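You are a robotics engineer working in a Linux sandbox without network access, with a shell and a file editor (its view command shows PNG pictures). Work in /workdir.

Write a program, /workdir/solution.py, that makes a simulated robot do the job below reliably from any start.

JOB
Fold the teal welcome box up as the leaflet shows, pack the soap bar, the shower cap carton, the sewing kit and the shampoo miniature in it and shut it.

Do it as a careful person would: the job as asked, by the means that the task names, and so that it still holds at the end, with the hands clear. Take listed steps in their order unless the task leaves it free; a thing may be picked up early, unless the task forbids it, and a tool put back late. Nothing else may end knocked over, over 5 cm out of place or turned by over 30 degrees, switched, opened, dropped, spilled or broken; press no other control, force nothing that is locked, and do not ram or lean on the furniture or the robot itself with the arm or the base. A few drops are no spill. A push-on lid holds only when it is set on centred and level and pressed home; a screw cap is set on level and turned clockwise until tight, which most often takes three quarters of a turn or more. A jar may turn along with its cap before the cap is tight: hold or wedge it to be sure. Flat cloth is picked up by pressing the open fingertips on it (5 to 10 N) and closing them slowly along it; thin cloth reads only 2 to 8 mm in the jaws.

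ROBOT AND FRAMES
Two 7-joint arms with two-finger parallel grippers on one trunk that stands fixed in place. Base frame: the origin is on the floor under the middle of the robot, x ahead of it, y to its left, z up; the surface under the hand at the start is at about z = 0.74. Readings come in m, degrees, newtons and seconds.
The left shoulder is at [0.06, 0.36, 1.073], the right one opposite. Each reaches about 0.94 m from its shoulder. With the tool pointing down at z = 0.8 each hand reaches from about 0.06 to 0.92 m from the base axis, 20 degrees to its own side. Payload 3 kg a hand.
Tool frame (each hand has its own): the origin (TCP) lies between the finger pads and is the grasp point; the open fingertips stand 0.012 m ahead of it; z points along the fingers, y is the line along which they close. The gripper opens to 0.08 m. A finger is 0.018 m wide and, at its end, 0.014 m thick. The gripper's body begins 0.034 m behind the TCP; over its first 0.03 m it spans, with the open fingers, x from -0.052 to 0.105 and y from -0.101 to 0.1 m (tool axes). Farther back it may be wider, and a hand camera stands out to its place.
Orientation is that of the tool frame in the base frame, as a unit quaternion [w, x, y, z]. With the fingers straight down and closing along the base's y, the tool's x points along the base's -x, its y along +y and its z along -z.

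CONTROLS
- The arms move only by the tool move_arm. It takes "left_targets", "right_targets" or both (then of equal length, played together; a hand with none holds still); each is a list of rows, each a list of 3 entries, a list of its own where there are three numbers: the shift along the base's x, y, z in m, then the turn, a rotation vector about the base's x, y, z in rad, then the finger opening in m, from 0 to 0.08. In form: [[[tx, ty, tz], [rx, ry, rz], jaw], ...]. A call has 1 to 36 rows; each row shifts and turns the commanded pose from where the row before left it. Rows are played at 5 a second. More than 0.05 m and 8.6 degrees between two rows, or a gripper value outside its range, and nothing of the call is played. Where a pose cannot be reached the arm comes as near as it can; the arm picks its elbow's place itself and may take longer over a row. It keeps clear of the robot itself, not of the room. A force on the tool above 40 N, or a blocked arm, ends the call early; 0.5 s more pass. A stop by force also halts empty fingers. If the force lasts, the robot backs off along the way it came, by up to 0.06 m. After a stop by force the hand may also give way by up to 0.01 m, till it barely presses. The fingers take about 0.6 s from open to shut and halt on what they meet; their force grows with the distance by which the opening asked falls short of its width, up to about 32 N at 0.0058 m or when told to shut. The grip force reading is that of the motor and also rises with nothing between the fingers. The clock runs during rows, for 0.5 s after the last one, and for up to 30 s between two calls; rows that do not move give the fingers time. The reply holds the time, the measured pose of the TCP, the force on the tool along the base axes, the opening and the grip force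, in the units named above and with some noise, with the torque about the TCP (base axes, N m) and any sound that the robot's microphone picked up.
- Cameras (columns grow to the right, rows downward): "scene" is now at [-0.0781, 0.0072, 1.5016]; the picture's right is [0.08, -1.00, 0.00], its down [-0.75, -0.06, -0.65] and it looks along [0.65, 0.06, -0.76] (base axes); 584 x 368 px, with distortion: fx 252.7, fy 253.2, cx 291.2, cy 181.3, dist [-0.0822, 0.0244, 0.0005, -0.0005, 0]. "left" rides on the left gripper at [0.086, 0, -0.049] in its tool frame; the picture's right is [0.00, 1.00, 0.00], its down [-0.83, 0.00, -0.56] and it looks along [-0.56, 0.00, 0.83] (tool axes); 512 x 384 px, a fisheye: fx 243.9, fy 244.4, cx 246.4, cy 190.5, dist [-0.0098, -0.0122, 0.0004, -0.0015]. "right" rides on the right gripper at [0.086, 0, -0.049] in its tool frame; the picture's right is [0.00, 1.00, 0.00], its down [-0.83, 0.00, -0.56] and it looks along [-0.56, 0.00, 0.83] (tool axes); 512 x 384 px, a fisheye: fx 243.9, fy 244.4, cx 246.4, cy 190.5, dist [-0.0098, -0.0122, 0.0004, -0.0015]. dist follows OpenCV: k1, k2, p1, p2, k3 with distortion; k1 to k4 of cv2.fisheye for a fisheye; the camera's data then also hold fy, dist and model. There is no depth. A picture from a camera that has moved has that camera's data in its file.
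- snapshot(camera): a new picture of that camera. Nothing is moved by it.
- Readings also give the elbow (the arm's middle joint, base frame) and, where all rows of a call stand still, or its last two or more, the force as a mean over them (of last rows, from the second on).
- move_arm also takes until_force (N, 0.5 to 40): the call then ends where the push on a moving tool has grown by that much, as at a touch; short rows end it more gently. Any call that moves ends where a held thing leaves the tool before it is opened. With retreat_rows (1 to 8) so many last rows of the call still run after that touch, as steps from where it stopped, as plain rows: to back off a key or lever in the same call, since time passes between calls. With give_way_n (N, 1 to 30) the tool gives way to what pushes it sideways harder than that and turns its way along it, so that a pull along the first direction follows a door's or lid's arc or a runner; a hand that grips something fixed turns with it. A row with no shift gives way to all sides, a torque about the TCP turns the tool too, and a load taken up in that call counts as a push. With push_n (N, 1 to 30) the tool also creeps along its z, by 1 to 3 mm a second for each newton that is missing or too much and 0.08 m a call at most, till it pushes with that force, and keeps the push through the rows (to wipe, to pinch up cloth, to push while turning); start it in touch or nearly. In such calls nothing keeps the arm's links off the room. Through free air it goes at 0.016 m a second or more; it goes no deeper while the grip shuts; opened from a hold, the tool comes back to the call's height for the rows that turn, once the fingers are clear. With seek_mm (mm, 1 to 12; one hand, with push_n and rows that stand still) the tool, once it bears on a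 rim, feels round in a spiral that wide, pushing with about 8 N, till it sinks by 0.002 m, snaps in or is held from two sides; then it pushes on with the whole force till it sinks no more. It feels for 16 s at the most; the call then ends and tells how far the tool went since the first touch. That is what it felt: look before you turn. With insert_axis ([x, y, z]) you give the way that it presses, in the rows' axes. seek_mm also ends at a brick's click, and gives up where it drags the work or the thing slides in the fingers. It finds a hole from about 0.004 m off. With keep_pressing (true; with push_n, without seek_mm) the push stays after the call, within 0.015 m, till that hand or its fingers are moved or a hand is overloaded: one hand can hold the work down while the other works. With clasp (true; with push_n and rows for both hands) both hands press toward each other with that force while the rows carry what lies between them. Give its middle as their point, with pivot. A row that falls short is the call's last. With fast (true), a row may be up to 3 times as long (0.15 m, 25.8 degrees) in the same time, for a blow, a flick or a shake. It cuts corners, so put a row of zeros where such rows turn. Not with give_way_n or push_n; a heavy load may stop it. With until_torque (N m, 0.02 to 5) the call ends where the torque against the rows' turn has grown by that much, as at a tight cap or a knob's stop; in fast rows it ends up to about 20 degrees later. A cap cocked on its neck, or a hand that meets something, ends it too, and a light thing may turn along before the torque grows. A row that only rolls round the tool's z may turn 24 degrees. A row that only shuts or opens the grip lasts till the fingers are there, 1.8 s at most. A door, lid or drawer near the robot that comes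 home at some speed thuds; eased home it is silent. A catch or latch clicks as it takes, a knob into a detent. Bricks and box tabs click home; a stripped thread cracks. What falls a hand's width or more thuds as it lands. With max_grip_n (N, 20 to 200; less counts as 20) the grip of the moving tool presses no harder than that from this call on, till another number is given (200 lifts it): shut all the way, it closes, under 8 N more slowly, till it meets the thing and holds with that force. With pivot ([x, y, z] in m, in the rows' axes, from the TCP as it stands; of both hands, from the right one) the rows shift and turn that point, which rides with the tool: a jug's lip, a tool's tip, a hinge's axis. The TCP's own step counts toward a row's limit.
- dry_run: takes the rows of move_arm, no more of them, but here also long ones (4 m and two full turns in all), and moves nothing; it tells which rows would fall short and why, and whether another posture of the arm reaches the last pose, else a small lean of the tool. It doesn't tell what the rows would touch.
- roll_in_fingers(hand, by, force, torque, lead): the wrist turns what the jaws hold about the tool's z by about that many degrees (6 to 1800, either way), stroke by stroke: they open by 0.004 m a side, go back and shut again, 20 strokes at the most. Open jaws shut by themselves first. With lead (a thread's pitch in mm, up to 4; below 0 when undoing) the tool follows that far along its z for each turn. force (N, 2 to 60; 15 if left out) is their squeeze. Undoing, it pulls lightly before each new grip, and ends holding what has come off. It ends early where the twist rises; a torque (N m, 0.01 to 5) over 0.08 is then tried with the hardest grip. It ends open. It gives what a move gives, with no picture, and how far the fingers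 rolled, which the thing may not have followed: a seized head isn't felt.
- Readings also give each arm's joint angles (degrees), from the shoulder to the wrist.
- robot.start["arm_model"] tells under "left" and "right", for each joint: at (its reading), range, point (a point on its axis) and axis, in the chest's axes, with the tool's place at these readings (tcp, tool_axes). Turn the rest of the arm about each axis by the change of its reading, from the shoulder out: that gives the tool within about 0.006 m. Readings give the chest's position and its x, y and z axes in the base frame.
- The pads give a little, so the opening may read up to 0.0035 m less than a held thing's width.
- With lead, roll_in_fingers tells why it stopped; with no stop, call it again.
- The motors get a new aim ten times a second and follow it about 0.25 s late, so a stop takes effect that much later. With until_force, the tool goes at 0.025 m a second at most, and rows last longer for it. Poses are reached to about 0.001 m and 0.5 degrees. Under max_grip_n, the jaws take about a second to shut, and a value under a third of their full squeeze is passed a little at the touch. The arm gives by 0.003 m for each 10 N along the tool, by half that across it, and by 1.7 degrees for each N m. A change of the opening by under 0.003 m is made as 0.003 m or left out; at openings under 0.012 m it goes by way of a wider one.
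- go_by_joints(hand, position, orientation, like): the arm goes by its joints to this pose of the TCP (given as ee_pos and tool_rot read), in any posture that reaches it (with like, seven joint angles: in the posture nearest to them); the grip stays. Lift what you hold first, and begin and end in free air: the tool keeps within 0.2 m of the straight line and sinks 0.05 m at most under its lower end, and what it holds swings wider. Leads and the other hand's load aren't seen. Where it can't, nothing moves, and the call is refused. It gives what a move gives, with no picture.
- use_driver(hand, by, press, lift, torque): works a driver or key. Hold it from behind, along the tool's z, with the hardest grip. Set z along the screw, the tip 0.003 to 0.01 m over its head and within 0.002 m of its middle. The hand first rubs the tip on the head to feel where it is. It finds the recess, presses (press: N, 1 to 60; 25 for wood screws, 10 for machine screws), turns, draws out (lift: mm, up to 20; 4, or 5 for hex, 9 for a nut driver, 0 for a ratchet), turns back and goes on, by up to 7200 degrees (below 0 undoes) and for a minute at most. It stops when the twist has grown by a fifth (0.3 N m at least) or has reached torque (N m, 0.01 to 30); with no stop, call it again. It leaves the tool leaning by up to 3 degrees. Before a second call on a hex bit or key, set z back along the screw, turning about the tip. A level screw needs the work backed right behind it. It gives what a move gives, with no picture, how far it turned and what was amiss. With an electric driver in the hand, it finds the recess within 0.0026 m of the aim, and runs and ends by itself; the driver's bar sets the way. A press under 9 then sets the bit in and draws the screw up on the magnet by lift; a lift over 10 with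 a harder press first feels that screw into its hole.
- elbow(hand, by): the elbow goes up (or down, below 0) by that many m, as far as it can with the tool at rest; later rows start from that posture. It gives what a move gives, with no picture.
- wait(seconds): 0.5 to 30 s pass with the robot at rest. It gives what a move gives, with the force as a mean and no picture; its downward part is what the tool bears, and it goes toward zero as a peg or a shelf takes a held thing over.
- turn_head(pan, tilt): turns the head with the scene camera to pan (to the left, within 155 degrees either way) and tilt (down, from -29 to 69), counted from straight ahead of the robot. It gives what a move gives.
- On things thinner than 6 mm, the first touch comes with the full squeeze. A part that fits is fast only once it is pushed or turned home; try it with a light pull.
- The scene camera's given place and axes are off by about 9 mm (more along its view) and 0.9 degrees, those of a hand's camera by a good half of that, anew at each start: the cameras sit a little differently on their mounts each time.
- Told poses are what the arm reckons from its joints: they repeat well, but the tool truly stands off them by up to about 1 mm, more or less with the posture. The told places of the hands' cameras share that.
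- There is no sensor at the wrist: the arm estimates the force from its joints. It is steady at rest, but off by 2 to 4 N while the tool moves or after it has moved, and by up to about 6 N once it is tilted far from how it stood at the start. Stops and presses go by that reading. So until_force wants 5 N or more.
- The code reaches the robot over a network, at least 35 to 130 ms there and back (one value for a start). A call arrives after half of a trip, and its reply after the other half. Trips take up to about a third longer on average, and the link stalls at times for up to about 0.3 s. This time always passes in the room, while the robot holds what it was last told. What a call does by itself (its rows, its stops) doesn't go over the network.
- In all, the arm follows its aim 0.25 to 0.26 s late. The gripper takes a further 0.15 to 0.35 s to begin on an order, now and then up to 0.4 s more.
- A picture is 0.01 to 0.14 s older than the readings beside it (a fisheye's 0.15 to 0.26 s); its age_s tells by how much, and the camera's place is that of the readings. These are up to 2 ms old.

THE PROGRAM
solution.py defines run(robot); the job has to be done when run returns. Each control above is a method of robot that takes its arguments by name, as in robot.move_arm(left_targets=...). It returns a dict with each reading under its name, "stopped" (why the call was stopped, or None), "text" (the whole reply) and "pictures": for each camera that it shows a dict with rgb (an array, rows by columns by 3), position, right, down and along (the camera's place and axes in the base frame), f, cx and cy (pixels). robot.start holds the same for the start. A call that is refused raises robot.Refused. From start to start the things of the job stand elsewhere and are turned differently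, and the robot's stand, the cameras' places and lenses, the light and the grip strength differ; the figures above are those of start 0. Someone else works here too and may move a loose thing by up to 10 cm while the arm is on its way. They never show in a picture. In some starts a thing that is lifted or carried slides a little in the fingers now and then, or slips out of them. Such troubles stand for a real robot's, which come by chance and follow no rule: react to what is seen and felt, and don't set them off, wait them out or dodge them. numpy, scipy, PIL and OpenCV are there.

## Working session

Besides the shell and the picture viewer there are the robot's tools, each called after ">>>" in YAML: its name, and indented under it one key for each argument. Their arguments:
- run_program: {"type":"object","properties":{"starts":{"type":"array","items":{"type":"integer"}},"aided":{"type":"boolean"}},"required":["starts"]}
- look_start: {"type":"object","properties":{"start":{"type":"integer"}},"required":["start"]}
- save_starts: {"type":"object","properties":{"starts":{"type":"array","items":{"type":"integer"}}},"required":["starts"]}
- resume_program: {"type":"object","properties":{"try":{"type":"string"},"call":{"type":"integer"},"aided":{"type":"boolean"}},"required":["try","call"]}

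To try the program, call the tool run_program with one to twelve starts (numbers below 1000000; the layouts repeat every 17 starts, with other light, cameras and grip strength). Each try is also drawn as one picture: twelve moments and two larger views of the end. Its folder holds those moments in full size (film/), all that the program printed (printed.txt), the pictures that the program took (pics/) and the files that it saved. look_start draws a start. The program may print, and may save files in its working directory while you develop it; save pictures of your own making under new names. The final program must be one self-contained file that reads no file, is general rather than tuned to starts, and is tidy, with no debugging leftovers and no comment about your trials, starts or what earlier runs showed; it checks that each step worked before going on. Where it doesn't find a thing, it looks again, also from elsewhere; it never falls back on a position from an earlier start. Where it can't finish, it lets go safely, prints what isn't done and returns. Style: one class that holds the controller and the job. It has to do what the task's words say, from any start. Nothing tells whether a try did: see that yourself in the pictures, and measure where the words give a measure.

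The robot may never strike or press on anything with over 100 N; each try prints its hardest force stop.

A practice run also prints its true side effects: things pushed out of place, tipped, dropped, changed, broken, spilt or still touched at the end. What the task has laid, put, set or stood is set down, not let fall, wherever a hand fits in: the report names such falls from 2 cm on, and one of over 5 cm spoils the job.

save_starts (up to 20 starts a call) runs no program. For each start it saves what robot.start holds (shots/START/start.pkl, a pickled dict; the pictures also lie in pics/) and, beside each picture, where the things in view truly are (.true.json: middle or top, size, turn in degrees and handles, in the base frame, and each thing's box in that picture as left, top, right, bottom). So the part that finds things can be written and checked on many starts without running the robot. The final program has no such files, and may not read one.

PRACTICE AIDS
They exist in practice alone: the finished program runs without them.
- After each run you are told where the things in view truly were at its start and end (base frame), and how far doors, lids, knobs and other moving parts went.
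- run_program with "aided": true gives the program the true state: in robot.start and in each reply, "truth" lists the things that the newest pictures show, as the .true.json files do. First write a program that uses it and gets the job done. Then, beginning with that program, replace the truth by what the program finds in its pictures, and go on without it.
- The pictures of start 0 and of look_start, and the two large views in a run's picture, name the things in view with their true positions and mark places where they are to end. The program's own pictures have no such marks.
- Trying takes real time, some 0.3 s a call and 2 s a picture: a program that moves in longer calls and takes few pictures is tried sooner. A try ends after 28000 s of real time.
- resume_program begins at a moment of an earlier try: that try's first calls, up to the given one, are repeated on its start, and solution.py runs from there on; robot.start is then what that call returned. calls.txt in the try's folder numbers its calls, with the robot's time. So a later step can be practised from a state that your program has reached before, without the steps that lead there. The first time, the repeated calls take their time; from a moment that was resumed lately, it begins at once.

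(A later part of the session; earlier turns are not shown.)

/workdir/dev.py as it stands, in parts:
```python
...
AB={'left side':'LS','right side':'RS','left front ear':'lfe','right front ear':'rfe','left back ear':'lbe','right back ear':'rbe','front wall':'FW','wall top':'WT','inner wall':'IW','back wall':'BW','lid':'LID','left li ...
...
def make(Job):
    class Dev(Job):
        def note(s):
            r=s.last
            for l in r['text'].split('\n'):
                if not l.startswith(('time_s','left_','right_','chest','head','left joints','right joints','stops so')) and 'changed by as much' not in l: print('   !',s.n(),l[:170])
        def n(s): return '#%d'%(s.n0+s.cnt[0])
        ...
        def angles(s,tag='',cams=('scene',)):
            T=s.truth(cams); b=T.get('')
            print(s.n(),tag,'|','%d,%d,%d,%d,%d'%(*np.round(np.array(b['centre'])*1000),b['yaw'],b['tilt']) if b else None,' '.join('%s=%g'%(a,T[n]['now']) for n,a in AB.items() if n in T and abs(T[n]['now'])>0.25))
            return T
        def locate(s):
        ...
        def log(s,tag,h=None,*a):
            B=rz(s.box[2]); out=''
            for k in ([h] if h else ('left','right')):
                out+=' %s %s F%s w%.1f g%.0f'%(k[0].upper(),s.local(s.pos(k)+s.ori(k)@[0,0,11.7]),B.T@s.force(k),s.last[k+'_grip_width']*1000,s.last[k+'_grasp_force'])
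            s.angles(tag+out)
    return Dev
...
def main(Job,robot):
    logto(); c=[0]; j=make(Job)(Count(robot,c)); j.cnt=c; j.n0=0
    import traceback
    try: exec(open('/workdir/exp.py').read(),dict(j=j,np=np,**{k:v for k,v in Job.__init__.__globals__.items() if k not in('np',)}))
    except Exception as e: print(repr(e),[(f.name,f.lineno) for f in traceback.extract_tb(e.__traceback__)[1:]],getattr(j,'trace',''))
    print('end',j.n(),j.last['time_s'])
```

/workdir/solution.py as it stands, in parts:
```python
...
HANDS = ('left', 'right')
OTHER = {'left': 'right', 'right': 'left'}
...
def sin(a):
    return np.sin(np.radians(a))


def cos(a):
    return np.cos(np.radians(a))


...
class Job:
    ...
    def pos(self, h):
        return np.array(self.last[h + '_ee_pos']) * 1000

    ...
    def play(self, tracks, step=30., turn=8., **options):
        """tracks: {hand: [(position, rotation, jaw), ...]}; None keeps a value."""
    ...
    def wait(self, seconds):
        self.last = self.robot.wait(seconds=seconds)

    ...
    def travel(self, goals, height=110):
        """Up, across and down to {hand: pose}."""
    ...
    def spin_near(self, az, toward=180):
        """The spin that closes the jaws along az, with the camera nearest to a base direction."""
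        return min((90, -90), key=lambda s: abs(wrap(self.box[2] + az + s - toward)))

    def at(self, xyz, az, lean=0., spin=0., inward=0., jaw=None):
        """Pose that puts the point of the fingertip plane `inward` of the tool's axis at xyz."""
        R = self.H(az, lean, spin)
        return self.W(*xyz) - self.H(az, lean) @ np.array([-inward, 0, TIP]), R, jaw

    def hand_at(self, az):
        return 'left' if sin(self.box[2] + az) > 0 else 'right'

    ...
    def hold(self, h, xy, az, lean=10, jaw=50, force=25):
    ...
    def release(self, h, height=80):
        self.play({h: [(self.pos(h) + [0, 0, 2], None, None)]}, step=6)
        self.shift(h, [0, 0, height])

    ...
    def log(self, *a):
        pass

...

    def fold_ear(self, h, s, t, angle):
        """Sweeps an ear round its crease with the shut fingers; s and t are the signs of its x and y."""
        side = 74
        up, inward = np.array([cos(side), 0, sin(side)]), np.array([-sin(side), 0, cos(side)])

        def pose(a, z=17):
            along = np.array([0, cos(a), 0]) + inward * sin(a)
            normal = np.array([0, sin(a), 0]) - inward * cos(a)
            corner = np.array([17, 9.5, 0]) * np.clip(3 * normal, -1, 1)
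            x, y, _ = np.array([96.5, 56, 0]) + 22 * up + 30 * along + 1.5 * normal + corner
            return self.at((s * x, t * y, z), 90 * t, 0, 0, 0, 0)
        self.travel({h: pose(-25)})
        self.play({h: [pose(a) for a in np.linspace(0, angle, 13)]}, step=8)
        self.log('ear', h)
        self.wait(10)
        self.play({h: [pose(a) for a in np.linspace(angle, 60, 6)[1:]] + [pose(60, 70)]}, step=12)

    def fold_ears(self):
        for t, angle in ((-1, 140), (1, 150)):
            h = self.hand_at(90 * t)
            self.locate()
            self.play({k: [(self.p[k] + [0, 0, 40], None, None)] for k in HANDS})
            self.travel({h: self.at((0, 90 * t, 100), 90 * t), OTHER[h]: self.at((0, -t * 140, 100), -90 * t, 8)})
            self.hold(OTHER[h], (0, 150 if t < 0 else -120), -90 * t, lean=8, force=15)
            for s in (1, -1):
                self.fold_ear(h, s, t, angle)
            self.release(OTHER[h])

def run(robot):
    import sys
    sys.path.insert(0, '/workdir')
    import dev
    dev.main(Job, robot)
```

View /workdir/runs/028_start9/film.png

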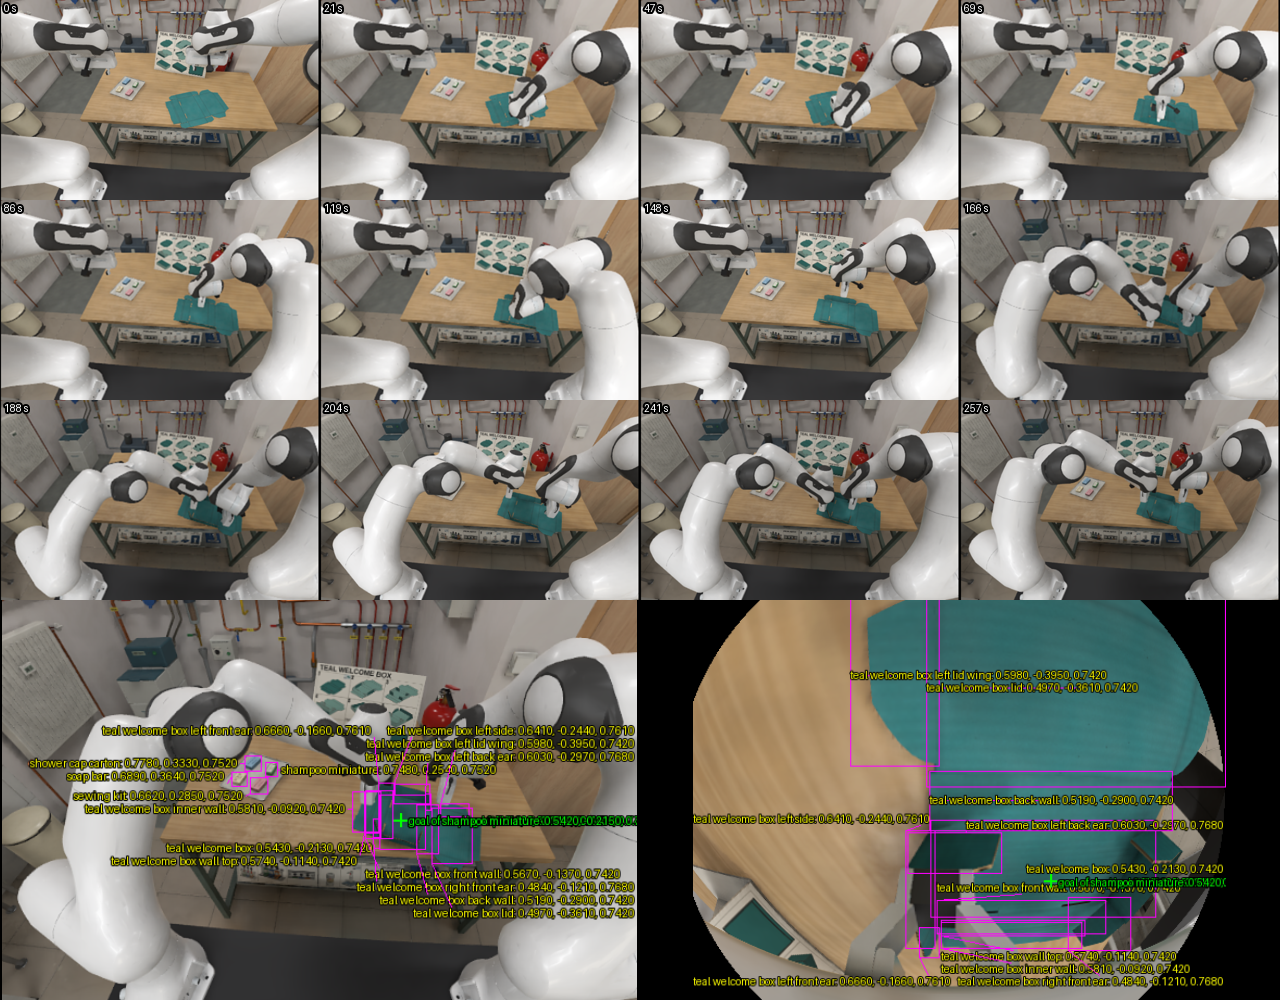

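```bash
cd /workdir && python3 - <<'E'
s=open('solution.py').read()
a=s.index("    def fold_ear("); b=s.index("def run(robot)")
s=s[:a]+'''    def fold_ear(self, h, s, t, angle):
        """Sweeps an ear round its crease with the shut fingers; s and t are the signs of its x and y."""
        def pose(a, z=17):
            return self.at((s * (102 - 43 * sin(a)), t * (56 + 43 * cos(a)), z), 90 * t, 4, 0, 0, 0)
        self.travel({h: pose(-50)})
        for a in (0, 45, 80, angle):
            self.play({h: [pose(b) for b in np.linspace(a - 30, a, 4)]}, step=8)
            self.log('ear%d' % a, h)
        self.wait(10)
        self.play({h: [pose(a) for a in np.linspace(angle, 45, 6)[1:]] + [pose(45, 70)]}, step=12)

    def fold_ears(self):
        for t, angle in ((-1, 112), (1, 120)):
            h = self.hand_at(90 * t)
            self.locate()
            self.play({k: [(self.p[k] + [0, 0, 40], None, None)] for k in HANDS})
            self.travel({h: self.at((0, 100 * t, 100), 90 * t, 4), OTHER[h]: self.at((0, -t * 110, 100), -90 * t, 20)})
            self.hold(OTHER[h], (0, -t * 88), -90 * t, lean=20, jaw=70 if t < 0 else 50, force=28)
            self.locate()
            for s in (1, -1):
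                self.fold_ear(h, s, t, angle)
            self.log('held', OTHER[h])
            self.release(OTHER[h])


'''+s[b:]
open('solution.py','w').write(s)
E
```

```text
(no output)
```

>>> resume_program:
  try: "027_start9"
  call: 69
  aided: true

```text
start 9: the program ran to its end; ended at 269 s after 68 calls; force stops 0; side effects: none; picture: runs/029_start9/film.png
truly, at the start (base frame, m): teal welcome box middle [0.556, -0.142, 0.741], turned -161.0 degrees; soap bar middle [0.689, 0.364, 0.752], turned -16.0 degrees; teal welcome box inside top [0.556, -0.143, 0.743], turned -161.0 degrees; shower cap carton middle [0.778, 0.333, 0.752], turned -25.0 degrees; sewing kit middle [0.662, 0.285, 0.752], turned -23.0 degrees; shampoo miniature middle [0.748, 0.254, 0.752], turned -14.0 degrees; teal welcome box back wall middle [0.582, -0.217, 0.741], turned to -0.0 degrees (shut 90.0, open 0.0); teal welcome box left side middle [0.666, -0.103, 0.741], turned to 0.0 degrees (shut 90.0, open 0.0); teal welcome box front wall middle [0.53, -0.066, 0.741], turned to -0.0 degrees (shut 90.0, open 0.0); teal welcome box left back ear middle [0.692, -0.178, 0.741], turned to 0.0 degrees (shut 90.0, open 0.0); teal welcome box lid middle [0.606, -0.287, 0.741], turned to -0.0 degrees (shut 90.0, open 0.0); teal welcome box right side middle [0.445, -0.18, 0.741], turned to 0.0 degrees (shut 90.0, open 0.0); teal welcome box right back ear middle [0.471, -0.255, 0.741], turned to 0.0 degrees (shut 90.0, open 0.0); teal welcome box wall top middle [0.522, -0.044, 0.741], turned to 0.0 degrees (shut 90.0, open 0.0); teal welcome box left lid wing middle [0.708, -0.255, 0.741], turned to 0.0 degrees (shut 90.0, open 0.0); teal welcome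 box left front ear middle [0.64, -0.026, 0.741], turned to -0.0 degrees (shut 90.0, open 0.0)
truly, at the end (base frame, m): teal welcome box middle [0.515, -0.19, 0.742], turned 169.0 degrees; soap bar middle [0.689, 0.364, 0.752], turned -16.0 degrees; teal welcome box inside top [0.515, -0.192, 0.743], turned 169.0 degrees; shower cap carton middle [0.778, 0.333, 0.752], turned -25.0 degrees; sewing kit middle [0.662, 0.285, 0.752], turned -23.0 degrees; shampoo miniature middle [0.748, 0.254, 0.752], turned -14.0 degrees; teal welcome box left back ear middle [0.585, -0.262, 0.768], turned to 86.2 degrees (shut 90.0, open 0.0); teal welcome box front wall middle [0.53, -0.112, 0.742], turned to -0.0 degrees (shut 90.0, open 0.0); teal welcome box wall top middle [0.534, -0.088, 0.742], turned to 0.4 degrees (shut 90.0, open 0.0); teal welcome box inner wall middle [0.539, -0.065, 0.742], turned to -0.0 degrees (shut 90.0, open 0.0); teal welcome box left front ear middle [0.604, -0.146, 0.769], turned to 80.8 degrees (shut 90.0, open 0.0); teal welcome box back wall middle [0.501, -0.269, 0.742], turned to -0.0 degrees (shut 90.0, open 0.0); teal welcome box right front ear middle [0.449, -0.117, 0.769], turned to 79.8 degrees (shut 90.0, open 0.0); teal welcome box left side middle [0.617, -0.209, 0.761], turned to 71.2 degrees (shut 90.0, open 0.0); teal welcome box left lid wing middle [0.592, -0.364, 0.742], turned to 0.2 degrees (shut 90.0, open 0.0); teal welcome box lid middle [0.487, -0.342, 0.742], turned to 0.1 degrees (shut 90.0, open 0.0)
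truly, parts that move: teal welcome box back wall turns from 90 (shut) to 0 (open) degrees: -0 at the start, -0 to -0 on the way, -0 at the end; teal welcome box left side turns from 90 (shut) to 0 (open) degrees: 0 at the start, 0 to 89.5 on the way, 71.2 at the end; teal welcome box front wall turns from 90 (shut) to 0 (open) degrees: -0 at the start, -0.1 to 0.1 on the way, -0 at the end; teal welcome box left back ear turns from 90 (shut) to 0 (open) degrees: 0 at the start, 0 to 145.6 on the way, 86.2 at the end; teal welcome box lid turns from 90 (shut) to 0 (open) degrees: -0 at the start, -0 to 0.1 on the way, 0.1 at the end; teal welcome box right side turns from 90 (shut) to 0 (open) degrees: 0 at the start, 0 to 89.8 on the way, 70.8 at the end; teal welcome box right back ear turns from 90 (shut) to 0 (open) degrees: 0 at the start, 0 to 146.7 on the way, 87 at the end; teal welcome box wall top turns from 90 (shut) to 0 (open) degrees: 0 at the start, 0 to 0.4 on the way, 0.4 at the end
```

```bash
cd /workdir && cat log.txt
```

```text
#70 locate | 515,-190,742,169,0 LS=72.3 RS=71.9
#71 locate | 515,-190,742,169,0 LS=72.3 RS=71.9
#77 locate | 515,-190,742,169,0 LS=72.3
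#80 ear0 L [101.3 -99.7  17.2] F[ 0.1 -0.8  0.6] w0.0 g23 | 515,-190,742,169,0 RS=89.8 rfe=19.3
#82 ear45 L [ 71.  -87.7  16.9] F[ 0.2 -1.   0.4] w0.0 g24 | 515,-190,742,169,0 RS=87 rfe=62.1
#84 ear80 L [ 59.  -64.2  16.5] F[-0.4 -1.5  0. ] w0.0 g23 | 515,-190,742,169,0 RS=81.6 rfe=94.4
#86 ear112 L [ 61.3 -40.3  16.9] F[-0.5 -1.3  1. ] w0.0 g24 | 515,-190,742,169,0 RS=75 rfe=135.9
#91 ear0 L [-103.3 -100.    17.6] F[-2.4 -0.6  0.5] w0.0 g24 | 515,-190,741,169,0 LS=88.6 lfe=17.4
#93 ear45 L [-72.3 -87.3  17.2] F[-1.5 -0.2  1. ] w0.0 g24 | 515,-190,742,169,0 LS=87.2 lfe=61
#95 ear80 L [-60.7 -64.6  17.1] F[-0.8 -0.9  0.4] w0.0 g24 | 515,-190,742,169,0 LS=81.8 lfe=93.2
#97 ear112 L [-62.9 -40.7  16.9] F[-0.7 -1.3  1. ] w0.0 g24 | 515,-190,742,169,0 LS=73 lfe=137.3
#100 held R [-0.4 79.   5.8] F[ 0.7  0.4 26.1] w70.4 g0 | 515,-190,742,169,0 LS=70.9 lfe=80.9
#103 locate | 515,-190,742,169,0 LS=70.9 RS=71.7 lfe=80.8
#111 locate | 515,-191,742,169,0 LS=70.9 RS=71.7 lfe=80.8 rfe=79.9 WT=0.3
#114 ear0 R [103.   98.6  17.6] F[ 1.6 -0.2 -0.4] w0.0 g15 | 515,-191,742,169,0 RS=87.9 lfe=80.8 rfe=79.8 rbe=17.1 WT=0.4
#116 ear45 R [72.5 85.5 16.9] F[ 0.8 -0.3 -2.2] w0.0 g14 | 515,-191,741,169,0 RS=85.7 lfe=80.8 rfe=79.8 rbe=62.6 WT=0.4
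#118 ear80 R [60.2 63.2 17.3] F[-1.3  0.7  0.6] w0.0 g14 | 515,-191,742,169,0 RS=79.9 lfe=80.8 rfe=79.8 rbe=95 WT=0.4
#120 ear120 R [65.2 33.6 17.5] F[-1.1  0.9 -1.1] w0.0 g14 | 515,-191,742,169,0 LS=70.9 RS=71.7 lfe=80.8 rfe=79.8 rbe=146.7 WT=0.4
#125 ear0 R [-102.2   98.2   17.2] F[-2.8  0.1  0.4] w0.0 g14 | 515,-191,741,169,0 LS=89.5 lfe=80.8 rfe=79.8 lbe=18.2 WT=0.4
#127 ear45 R [-71.1  85.9  16.7] F[-2.2 -0.2 -1. ] w0.0 g14 | 515,-191,742,169,0 LS=86.4 lfe=80.8 rfe=79.8 lbe=63.1 WT=0.4
#129 ear80 R [-59.2  63.2  17.1] F[-3.   0.5 -0.2] w0.0 g15 | 515,-191,742,169,0 LS=82.4 lfe=80.8 rfe=79.8 lbe=95 WT=0.4
#131 ear120 R [-64.3  33.6  16.8] F[ 0.2  0.6 -0.3] w0.0 g15 | 515,-191,742,169,0 LS=72.3 RS=70.8 lfe=80.8 rfe=79.8 lbe=145.6 WT=0.4
#134 held L [ -0.3 -80.7   5.6] F[ 0.2 -1.4 27.1] w49.9 g0 | 515,-191,742,169,0 LS=71.2 lfe=80.8 rfe=79.8 lbe=86.2 WT=0.4
#137 locate | 515,-190,742,169,0 LS=71.2 lfe=80.8 rfe=79.8 lbe=86.2 WT=0.4
end #137 268.6
```

```bash
cd /workdir
cat > exp.py <<'E'
j.n0=137
j.locate()
h='left'; az=-90; spin=j.spin_near(az)
def chain(a,b,press,lean=2,jaw=20):
    r=41*cos(a)+45.8*cos(a+b)+1.0*sin(a+b)-press*cos(a); z=1.5+41*sin(a)+45.8*sin(a+b)-1.0*cos(a+b)-press*sin(a)
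    return j.at((0,-59.2-r,z),az,lean,spin,-jaw/2,jaw)
def up(P,dz): return (P[0]+[0,0,dz],P[1],P[2])
j.travel({h:j.at((0,-160,100),az,2,spin,0,20),'right':j.at((0,110,100),90,30)})
j.hold('right',(0,92),90,lean=30,jaw=70,force=26)
j.locate()
j.travel({h:up(chain(0,0,-7),5)})
j.play({h:[up(chain(0,0,-7),-3)]},step=2); j.log('level',h)
level=j.pos(h)[2]-chain(0,0,-7)[0][2]; print(level)
j.play({h:[up(chain(0,0,p),level+0.4) for p in (-7,-2,2,5)]},step=2); j.log('pushed',h)
for a,b,p in [(3,5,5),(7,12,5),(12,22,5),(20,38,4),(30,55,3),(45,62,2),(60,65,2),(75,65,2),(88,65,2),(90,80,2),(90,95,2),(90,110,2),(90,125,2)]:
    ok=j.play({h:[chain(a,b,p)]},step=3); j.log('%d,%d'%(a,b),h)
    if not ok: break
j.robot.snapshot(camera='left')
E
```

```text
(no output)
```

>>> resume_program:
  try: "029_start9"
  call: 137
  aided: true

```text
start 9: the program ran to its end; ended at 310 s after 39 calls; force stops 0; side effects: welcome box back is still touched; picture: runs/030_start9/film.png
truly, at the start (base frame, m): teal welcome box middle [0.556, -0.142, 0.741], turned -161.0 degrees; soap bar middle [0.689, 0.364, 0.752], turned -16.0 degrees; teal welcome box inside top [0.556, -0.143, 0.743], turned -161.0 degrees; shower cap carton middle [0.778, 0.333, 0.752], turned -25.0 degrees; sewing kit middle [0.662, 0.285, 0.752], turned -23.0 degrees; shampoo miniature middle [0.748, 0.254, 0.752], turned -14.0 degrees; teal welcome box back wall middle [0.582, -0.217, 0.741], turned to -0.0 degrees (shut 90.0, open 0.0); teal welcome box left side middle [0.666, -0.103, 0.741], turned to 0.0 degrees (shut 90.0, open 0.0); teal welcome box front wall middle [0.53, -0.066, 0.741], turned to -0.0 degrees (shut 90.0, open 0.0); teal welcome box left back ear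 middle [0.692, -0.178, 0.741], turned to 0.0 degrees (shut 90.0, open 0.0); teal welcome box lid middle [0.606, -0.287, 0.741], turned to -0.0 degrees (shut 90.0, open 0.0); teal welcome box right side middle [0.445, -0.18, 0.741], turned to 0.0 degrees (shut 90.0, open 0.0); teal welcome box right back ear middle [0.471, -0.255, 0.741], turned to 0.0 degrees (shut 90.0, open 0.0); teal welcome box wall top middle [0.522, -0.044, 0.741], turned to 0.0 degrees (shut 90.0, open 0.0); teal welcome box left lid wing middle [0.708, -0.255, 0.741], turned to 0.0 degrees (shut 90.0, open 0.0); teal welcome box left front ear middle [0.64, -0.026, 0.741], turned to -0.0 degrees (shut 90.0, open 0.0)
truly, at the end (base frame, m): teal welcome box middle [0.516, -0.19, 0.742], turned 169.0 degrees; teal welcome box inside top [0.516, -0.192, 0.743], turned 169.0 degrees; sewing kit middle [0.662, 0.285, 0.752], turned -23.0 degrees; shampoo miniature middle [0.748, 0.254, 0.752], turned -14.0 degrees; teal welcome box back wall middle [0.501, -0.269, 0.741], turned to -0.0 degrees (shut 90.0, open 0.0); teal welcome box front wall middle [0.531, -0.112, 0.742], turned to -0.0 degrees (shut 90.0, open 0.0); teal welcome box lid middle [0.488, -0.342, 0.742], turned to 0.1 degrees (shut 90.0, open 0.0); teal welcome box wall top middle [0.535, -0.088, 0.742], turned to -0.0 degrees (shut 90.0, open 0.0); teal welcome box left front ear middle [0.605, -0.146, 0.769], turned to 80.8 degrees (shut 90.0, open 0.0); teal welcome box right front ear middle [0.449, -0.117, 0.769], turned to 79.8 degrees (shut 90.0, open 0.0); teal welcome box right back ear middle [0.426, -0.231, 0.768], turned to 86.9 degrees (shut 90.0, open 0.0); teal welcome box left back ear middle [0.585, -0.261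, 0.768], turned to 86.2 degrees (shut 90.0, open 0.0); teal welcome box inner wall middle [0.539, -0.065, 0.742], turned to 0.0 degrees (shut 90.0, open 0.0); teal welcome box right side middle [0.414, -0.171, 0.761], turned to 70.8 degrees (shut 90.0, open 0.0); teal welcome box left side middle [0.617, -0.209, 0.761], turned to 71.2 degrees (shut 90.0, open 0.0); teal welcome box right lid wing middle [0.382, -0.325, 0.742], turned to 0.0 degrees (shut 90.0, open 0.0)
truly, parts that move: teal welcome box back wall turns from 90 (shut) to 0 (open) degrees: -0 at the start, -0.1 to -0 on the way, -0 at the end; teal welcome box left side turns from 90 (shut) to 0 (open) degrees: 0 at the start, 0 to 89.5 on the way, 71.2 at the end; teal welcome box front wall turns from 90 (shut) to 0 (open) degrees: -0 at the start, -0.1 to 0.1 on the way, -0 at the end; teal welcome box left back ear turns from 90 (shut) to 0 (open) degrees: 0 at the start, 0 to 145.6 on the way, 86.2 at the end; teal welcome box lid turns from 90 (shut) to 0 (open) degrees: -0 at the start, -0 to 0.1 on the way, 0.1 at the end; teal welcome box right side turns from 90 (shut) to 0 (open) degrees: 0 at the start, 0 to 89.8 on the way, 70.8 at the end; teal welcome box right back ear turns from 90 (shut) to 0 (open) degrees: 0 at the start, 0 to 146.7 on the way, 86.9 at the end; teal welcome box wall top turns from 90 (shut) to 0 (open) degrees: 0 at the start, 0 to 0.4 on the way, -0 at the end
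```

```bash
cd /workdir && cat log.txt
```

```text
#138 locate | 515,-190,742,169,0 LS=71.2 lfe=80.8 rfe=79.8 lbe=86.2 WT=0.4
#144 locate | 516,-190,742,169,0 RS=70.8 lbe=86.2 rbe=86.9 WT=0.4
#147 level L [  -0.4 -142.5    2.2] F[ 2.9 -2.9 10.9] w19.8 g0 | 516,-190,742,169,0 lfe=80.8 rfe=79.8 lbe=86.2 rbe=86.9
1.35813235685157
#149 pushed L [  -0.  -134.7    2.4] F[-0.  -9.3  4.6] w21.4 g4 | 516,-190,742,169,0 lfe=80.8 rfe=79.8 lbe=86.2 rbe=86.9
#151 3,5 L [   0.1 -130.8    8.8] F[-0.6  0.9  0.7] w20.1 g0 | 516,-190,742,169,0 lfe=80.8 rfe=79.8 lbe=86.2 rbe=86.9
#153 7,12 L [   0.3 -128.3   20.3] F[-1.1  0.2  0.6] w20.1 g0 | 516,-190,742,169,0 lfe=80.8 rfe=79.8 lbe=86.2 rbe=86.9
#155 12,22 L [   0.6 -123.3   34.2] F[-0.1 -0.9  0.6] w20.1 g0 | 516,-190,742,169,0 lfe=80.8 rfe=79.8 lbe=86.2 rbe=86.9
#157 20,38 L [   0.4 -109.4   52.6] F[-0.8 -1.2 -0.5] w20.1 g0 | 516,-190,742,169,0 lfe=80.8 rfe=79.8 lbe=86.2 rbe=86.9
#159 30,55 L [  0.1 -87.8  65.8] F[ 0.1 -0.9 -0.1] w20.1 g0 | 516,-190,742,169,0 lfe=80.8 rfe=79.8 lbe=86.2 rbe=86.9
#161 45,62 L [  0.3 -64.7  73.2] F[-0.9 -0.2 -0.1] w20.1 g0 | 516,-190,742,169,0 lfe=80.8 rfe=79.8 lbe=86.2 rbe=86.9
#163 60,65 L [ -0.1 -43.8  73.4] F[-0.7  0.3  0.5] w20.1 g0 | 516,-190,742,169,0 lfe=80.8 rfe=79.8 lbe=86.2 rbe=86.9
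#165 75,65 L [  0.1 -29.9  70.2] F[-0.6  0.1 -0.1] w20.1 g0 | 516,-190,742,169,0 LS=71.2 RS=70.8 lfe=80.8 rfe=79.8 lbe=86.2 rbe=86.9
#167 88,65 L [  0.  -29.9  70.2] F[-0.6  0.1  0. ] w20.1 g0 | 516,-190,742,169,0 LS=71.2 RS=70.8 lfe=80.8 rfe=79.8 lbe=86.2 rbe=86.9
#169 90,80 L [  0.3 -23.5  57.1] F[ 0.3 -0.5  0.1] w20.1 g0 | 516,-190,742,169,0 LS=71.2 RS=70.8 lfe=80.8 rfe=79.8 lbe=86.2 rbe=86.9
#171 90,95 L [  0.5 -22.5  45.6] F[-0.8 -0.3  0.1] w20.1 g0 | 516,-190,742,169,0 LS=71.2 RS=70.8 lfe=80.8 rfe=79.8 lbe=86.2 rbe=86.9
#173 90,110 L [ -0.  -25.1  33.4] F[-1.1 -0.4  1.3] w20.1 g0 | 516,-190,742,169,0 LS=71.2 RS=70.8 lfe=80.8 rfe=79.8 lbe=86.2 rbe=86.9
#175 90,125 L [ -0.1 -30.1  23.1] F[ 0.  -0.6  0.2] w20.1 g0 | 516,-190,742,169,0 RS=70.8 lfe=80.8 rfe=79.8 lbe=86.2 rbe=86.9
end #176 310.1
```

```bash
cd /workdir && cat > exp.py <<'E'
j.n0=137
j.locate()
h='left'; az=-90; spin=j.spin_near(az)
def chain(a,b,press,lean=3.5,jaw=66):
    r=41*cos(a)+45.8*cos(a+b)+1.0*sin(a+b)-press*cos(a); z=1.5+41*sin(a)+45.8*sin(a+b)-1.0*cos(a+b)-press*sin(a)
    return j.at((0,-59.2-r,z),az,lean,spin,-jaw/2,jaw)
def up(P,dz): return (P[0]+[0,0,dz],P[1],P[2])
j.travel({h:j.at((0,-160,100),az,2,spin,0,66),'right':j.at((0,110,100),90,30)})
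j.hold('right',(0,92),90,lean=30,jaw=70,force=26)
j.locate()
j.travel({h:up(chain(0,0,-7),5)})
j.play({h:[up(chain(0,0,-7),-2.5)]},step=2); j.log('level',h)
level=j.pos(h)[2]-chain(0,0,-7)[0][2]; print(level)
j.play({h:[up(chain(0,0,p),level+0.2) for p in (-7,-2,2,5)]},step=2); j.log('pushed',h)
for a,b,p,w in [(3,5,5,66),(7,12,5,66),(12,22,5,66),(20,38,4,66),(30,55,3,66),(45,62,2,66),(60,65,2,66)]:
    ok=j.play({h:[chain(a,b,p,3.5,w)]},step=3); j.log('%d,%d'%(a,b),h)
j.play({h:[chain(60,65,2,3.5,w) for w in np.arange(62,13,-4)]},step=3); j.log('narrow',h)
for a,b,p in [(75,65,2),(88,65,2),(90,80,2),(90,95,2),(90,110,2),(90,125,2)]:
    ok=j.play({h:[chain(a,b,p,3.5,14)]},step=3); j.log('%d,%d'%(a,b),h)
    if not ok: break
j.robot.snapshot(camera='left')
E
python3 - <<'E'
d=open('/workdir/dev.py').read()
d=d.replace("""' '.join('%s=%g'%(a,T[n]['now']) for n,a in AB.items() if n in T and abs(T[n]['now'])>0.25))
""","""' '.join('%s=%.0f'%(a,T[n]['now']) for n,a in AB.items() if n in T and abs(T[n]['now']-s.seen.get(a,0))>0.9),'?'+','.join(a for n,a in AB.items() if n not in T and a in s.watch))
            s.seen.update({a:T[n]['now'] for n,a in AB.items() if n in T and abs(T[n]['now']-s.seen.get(a,0))>0.9})
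""")
d=d.replace("j.cnt=c;","j.cnt=c; j.seen={}; j.watch=(); j.cams=('scene',);")
d=d.replace("s.angles(tag+out)","s.angles(tag+out,s.cams)")
d=d.replace("""        for l in r['text'].split('\\n'):""","""        for l in r['text'].split('\\n'):""")
open('/workdir/dev.py','w').write(d)
E
sed -i "s/^j.locate()\$/j.locate(); j.watch=('FW','WT','IW')/" exp.py
```

```text
(no output)
```

>>> resume_program:
  try: "029_start9"
  call: 137
  aided: true

```text
start 9: the program ran to its end; ended at 312 s after 40 calls; force stops 0; side effects: welcome box back is still touched; picture: runs/031_start9/film.png
truly, at the start (base frame, m): teal welcome box middle [0.556, -0.142, 0.741], turned -161.0 degrees; soap bar middle [0.689, 0.364, 0.752], turned -16.0 degrees; teal welcome box inside top [0.556, -0.143, 0.743], turned -161.0 degrees; shower cap carton middle [0.778, 0.333, 0.752], turned -25.0 degrees; sewing kit middle [0.662, 0.285, 0.752], turned -23.0 degrees; shampoo miniature middle [0.748, 0.254, 0.752], turned -14.0 degrees; teal welcome box back wall middle [0.582, -0.217, 0.741], turned to -0.0 degrees (shut 90.0, open 0.0); teal welcome box left side middle [0.666, -0.103, 0.741], turned to 0.0 degrees (shut 90.0, open 0.0); teal welcome box front wall middle [0.53, -0.066, 0.741], turned to -0.0 degrees (shut 90.0, open 0.0); teal welcome box left back ear middle [0.692, -0.178, 0.741], turned to 0.0 degrees (shut 90.0, open 0.0); teal welcome box lid middle [0.606, -0.287, 0.741], turned to -0.0 degrees (shut 90.0, open 0.0); teal welcome box right side middle [0.445, -0.18, 0.741], turned to 0.0 degrees (shut 90.0, open 0.0); teal welcome box right back ear middle [0.471, -0.255, 0.741], turned to 0.0 degrees (shut 90.0, open 0.0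); teal welcome box wall top middle [0.522, -0.044, 0.741], turned to 0.0 degrees (shut 90.0, open 0.0); teal welcome box left lid wing middle [0.708, -0.255, 0.741], turned to 0.0 degrees (shut 90.0, open 0.0); teal welcome box left front ear middle [0.64, -0.026, 0.741], turned to -0.0 degrees (shut 90.0, open 0.0)
truly, at the end (base frame, m): teal welcome box middle [0.516, -0.191, 0.742], turned 169.0 degrees; teal welcome box inside top [0.515, -0.192, 0.743], turned 169.0 degrees; sewing kit middle [0.662, 0.285, 0.752], turned -23.0 degrees; shampoo miniature middle [0.748, 0.254, 0.752], turned -14.0 degrees; teal welcome box back wall middle [0.501, -0.269, 0.741], turned to 0.4 degrees (shut 90.0, open 0.0); teal welcome box front wall middle [0.531, -0.112, 0.742], turned to -0.5 degrees (shut 90.0, open 0.0); teal welcome box lid middle [0.487, -0.342, 0.742], turned to 0.2 degrees (shut 90.0, open 0.0); teal welcome box wall top middle [0.535, -0.089, 0.742], turned to -0.7 degrees (shut 90.0, open 0.0); teal welcome box right front ear middle [0.449, -0.117, 0.77], turned to 79.8 degrees (shut 90.0, open 0.0); teal welcome box left front ear middle [0.605, -0.147, 0.77], turned to 80.8 degrees (shut 90.0, open 0.0); teal welcome box right back ear middle [0.425, -0.232, 0.768], turned to 86.9 degrees (shut 90.0, open 0.0); teal welcome box left back ear middle [0.585, -0.262, 0.768], turned to 86.1 degrees (shut 90.0, open 0.0); teal welcome box inner wall middle [0.539, -0.066, 0.742], turned to -0.5 degrees (shut 90.0, open 0.0); teal welcome box right side middle [0.414, -0.172, 0.762], turned to 70.8 degrees (shut 90.0, open 0.0); teal welcome box left side middle [0.617, -0.21, 0.762], turned to 71.2 degrees (shut 90.0, open 0.0); teal welcome box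 right lid wing middle [0.382, -0.325, 0.742], turned to 0.0 degrees (shut 90.0, open 0.0)
truly, parts that move: teal welcome box back wall turns from 90 (shut) to 0 (open) degrees: -0 at the start, -0 to 3.2 on the way, 0.4 at the end; teal welcome box left side turns from 90 (shut) to 0 (open) degrees: 0 at the start, 0 to 71.2 on the way, 71.2 at the end; teal welcome box front wall turns from 90 (shut) to 0 (open) degrees: -0 at the start, -0.7 to 12 on the way, -0.5 at the end; teal welcome box left back ear turns from 90 (shut) to 0 (open) degrees: 0 at the start, 0 to 86.2 on the way, 86.1 at the end; teal welcome box lid turns from 90 (shut) to 0 (open) degrees: -0 at the start, -0 to 0.2 on the way, 0.2 at the end; teal welcome box right side turns from 90 (shut) to 0 (open) degrees: 0 at the start, 0 to 70.8 on the way, 70.8 at the end; teal welcome box right back ear turns from 90 (shut) to 0 (open) degrees: 0 at the start, 0 to 86.9 on the way, 86.9 at the end; teal welcome box wall top turns from 90 (shut) to 0 (open) degrees: 0 at the start, -0.8 to 10.9 on the way, -0.7 at the end
```

```bash
cd /workdir && cat log.txt
```

```text
#138 locate | 515,-190,742,169,0 LS=71 lfe=81 rfe=80 lbe=86 ?
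#143 locate | 515,-190,742,169,0 rbe=87 ?
#146 level L [  -0.  -119.6    2.8] F[-0.2 -0.5  6.4] w66.0 g0 | 516,-190,742,169,0  ?
0.30722105381391884
#148 pushed L [   0.3 -111.8    2.6] F[ 0.3 -8.1  3.7] w67.3 g4 | 516,-190,742,169,0  ?
#150 3,5 L [   0.2 -111.7    8.8] F[-1.  -8.2 -0.1] w67.3 g3 | 516,-190,743,169,2 BW=2 ?
#152 7,12 L [  -0.  -110.7   20. ] F[ 0.8 -9.   1. ] w67.6 g5 | 516,-191,745,169,3 FW=3 WT=1 BW=3 ?
#154 12,22 L [  -0.1 -104.3   34.7] F[-2.5 -7.9  1.6] w67.6 g4 | 516,-191,742,169,0 FW=12 WT=11 IW=10 BW=-0 ?
#156 20,38 L [  0.3 -86.7  53.3] F[-0.6  0.4 -0.5] w66.3 g0 | 516,-191,742,169,1 FW=-1 WT=-1 IW=-0 ?
#158 30,55 L [ -0.2 -64.7  67.3] F[ 0.2 -0.6  0.2] w66.3 g0 | 516,-191,742,169,1  ?
#160 45,62 L [  0.5 -41.8  74.5] F[ 0.6 -0.9 -0.1] w66.3 g0 | 516,-191,742,169,1 RS=71 ?
#162 60,65 L [  0.2 -33.1  74.4] F[-1.1 -1.2  0.3] w66.3 g0 | 516,-191,742,169,1  ?
#164 narrow L [ -0.2 -59.9  73.3] F[-0.2  0.3  1. ] w14.3 g0 | 516,-191,742,169,1  ?
#166 75,65 L [  0.1 -41.   68.7] F[-1.  -0.8  0.2] w14.3 g0 | 516,-191,742,169,1  ?
#168 88,65 L [  0.4 -26.9  61.2] F[-0.4 -0.4 -0.8] w14.3 g0 | 516,-191,742,169,1  ?
#170 90,80 L [ -0.2 -20.5  48.6] F[-0.6 -0.2  0.7] w14.3 g0 | 516,-191,742,169,1  ?
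#172 90,95 L [ -0.6 -19.9  37.1] F[-0.6 -0.3  0.7] w14.3 g0 | 516,-191,742,169,1  ?
#174 90,110 L [ -1.  -22.   27.7] F[ 2.  -2.5  4.6] w14.3 g0 | 516,-191,742,169,1  ?
#176 90,125 L [ -0.3 -27.5  14.6] F[-1.4 -0.6  1. ] w14.3 g0 | 516,-191,742,169,0  ?
end #177 312.1
```

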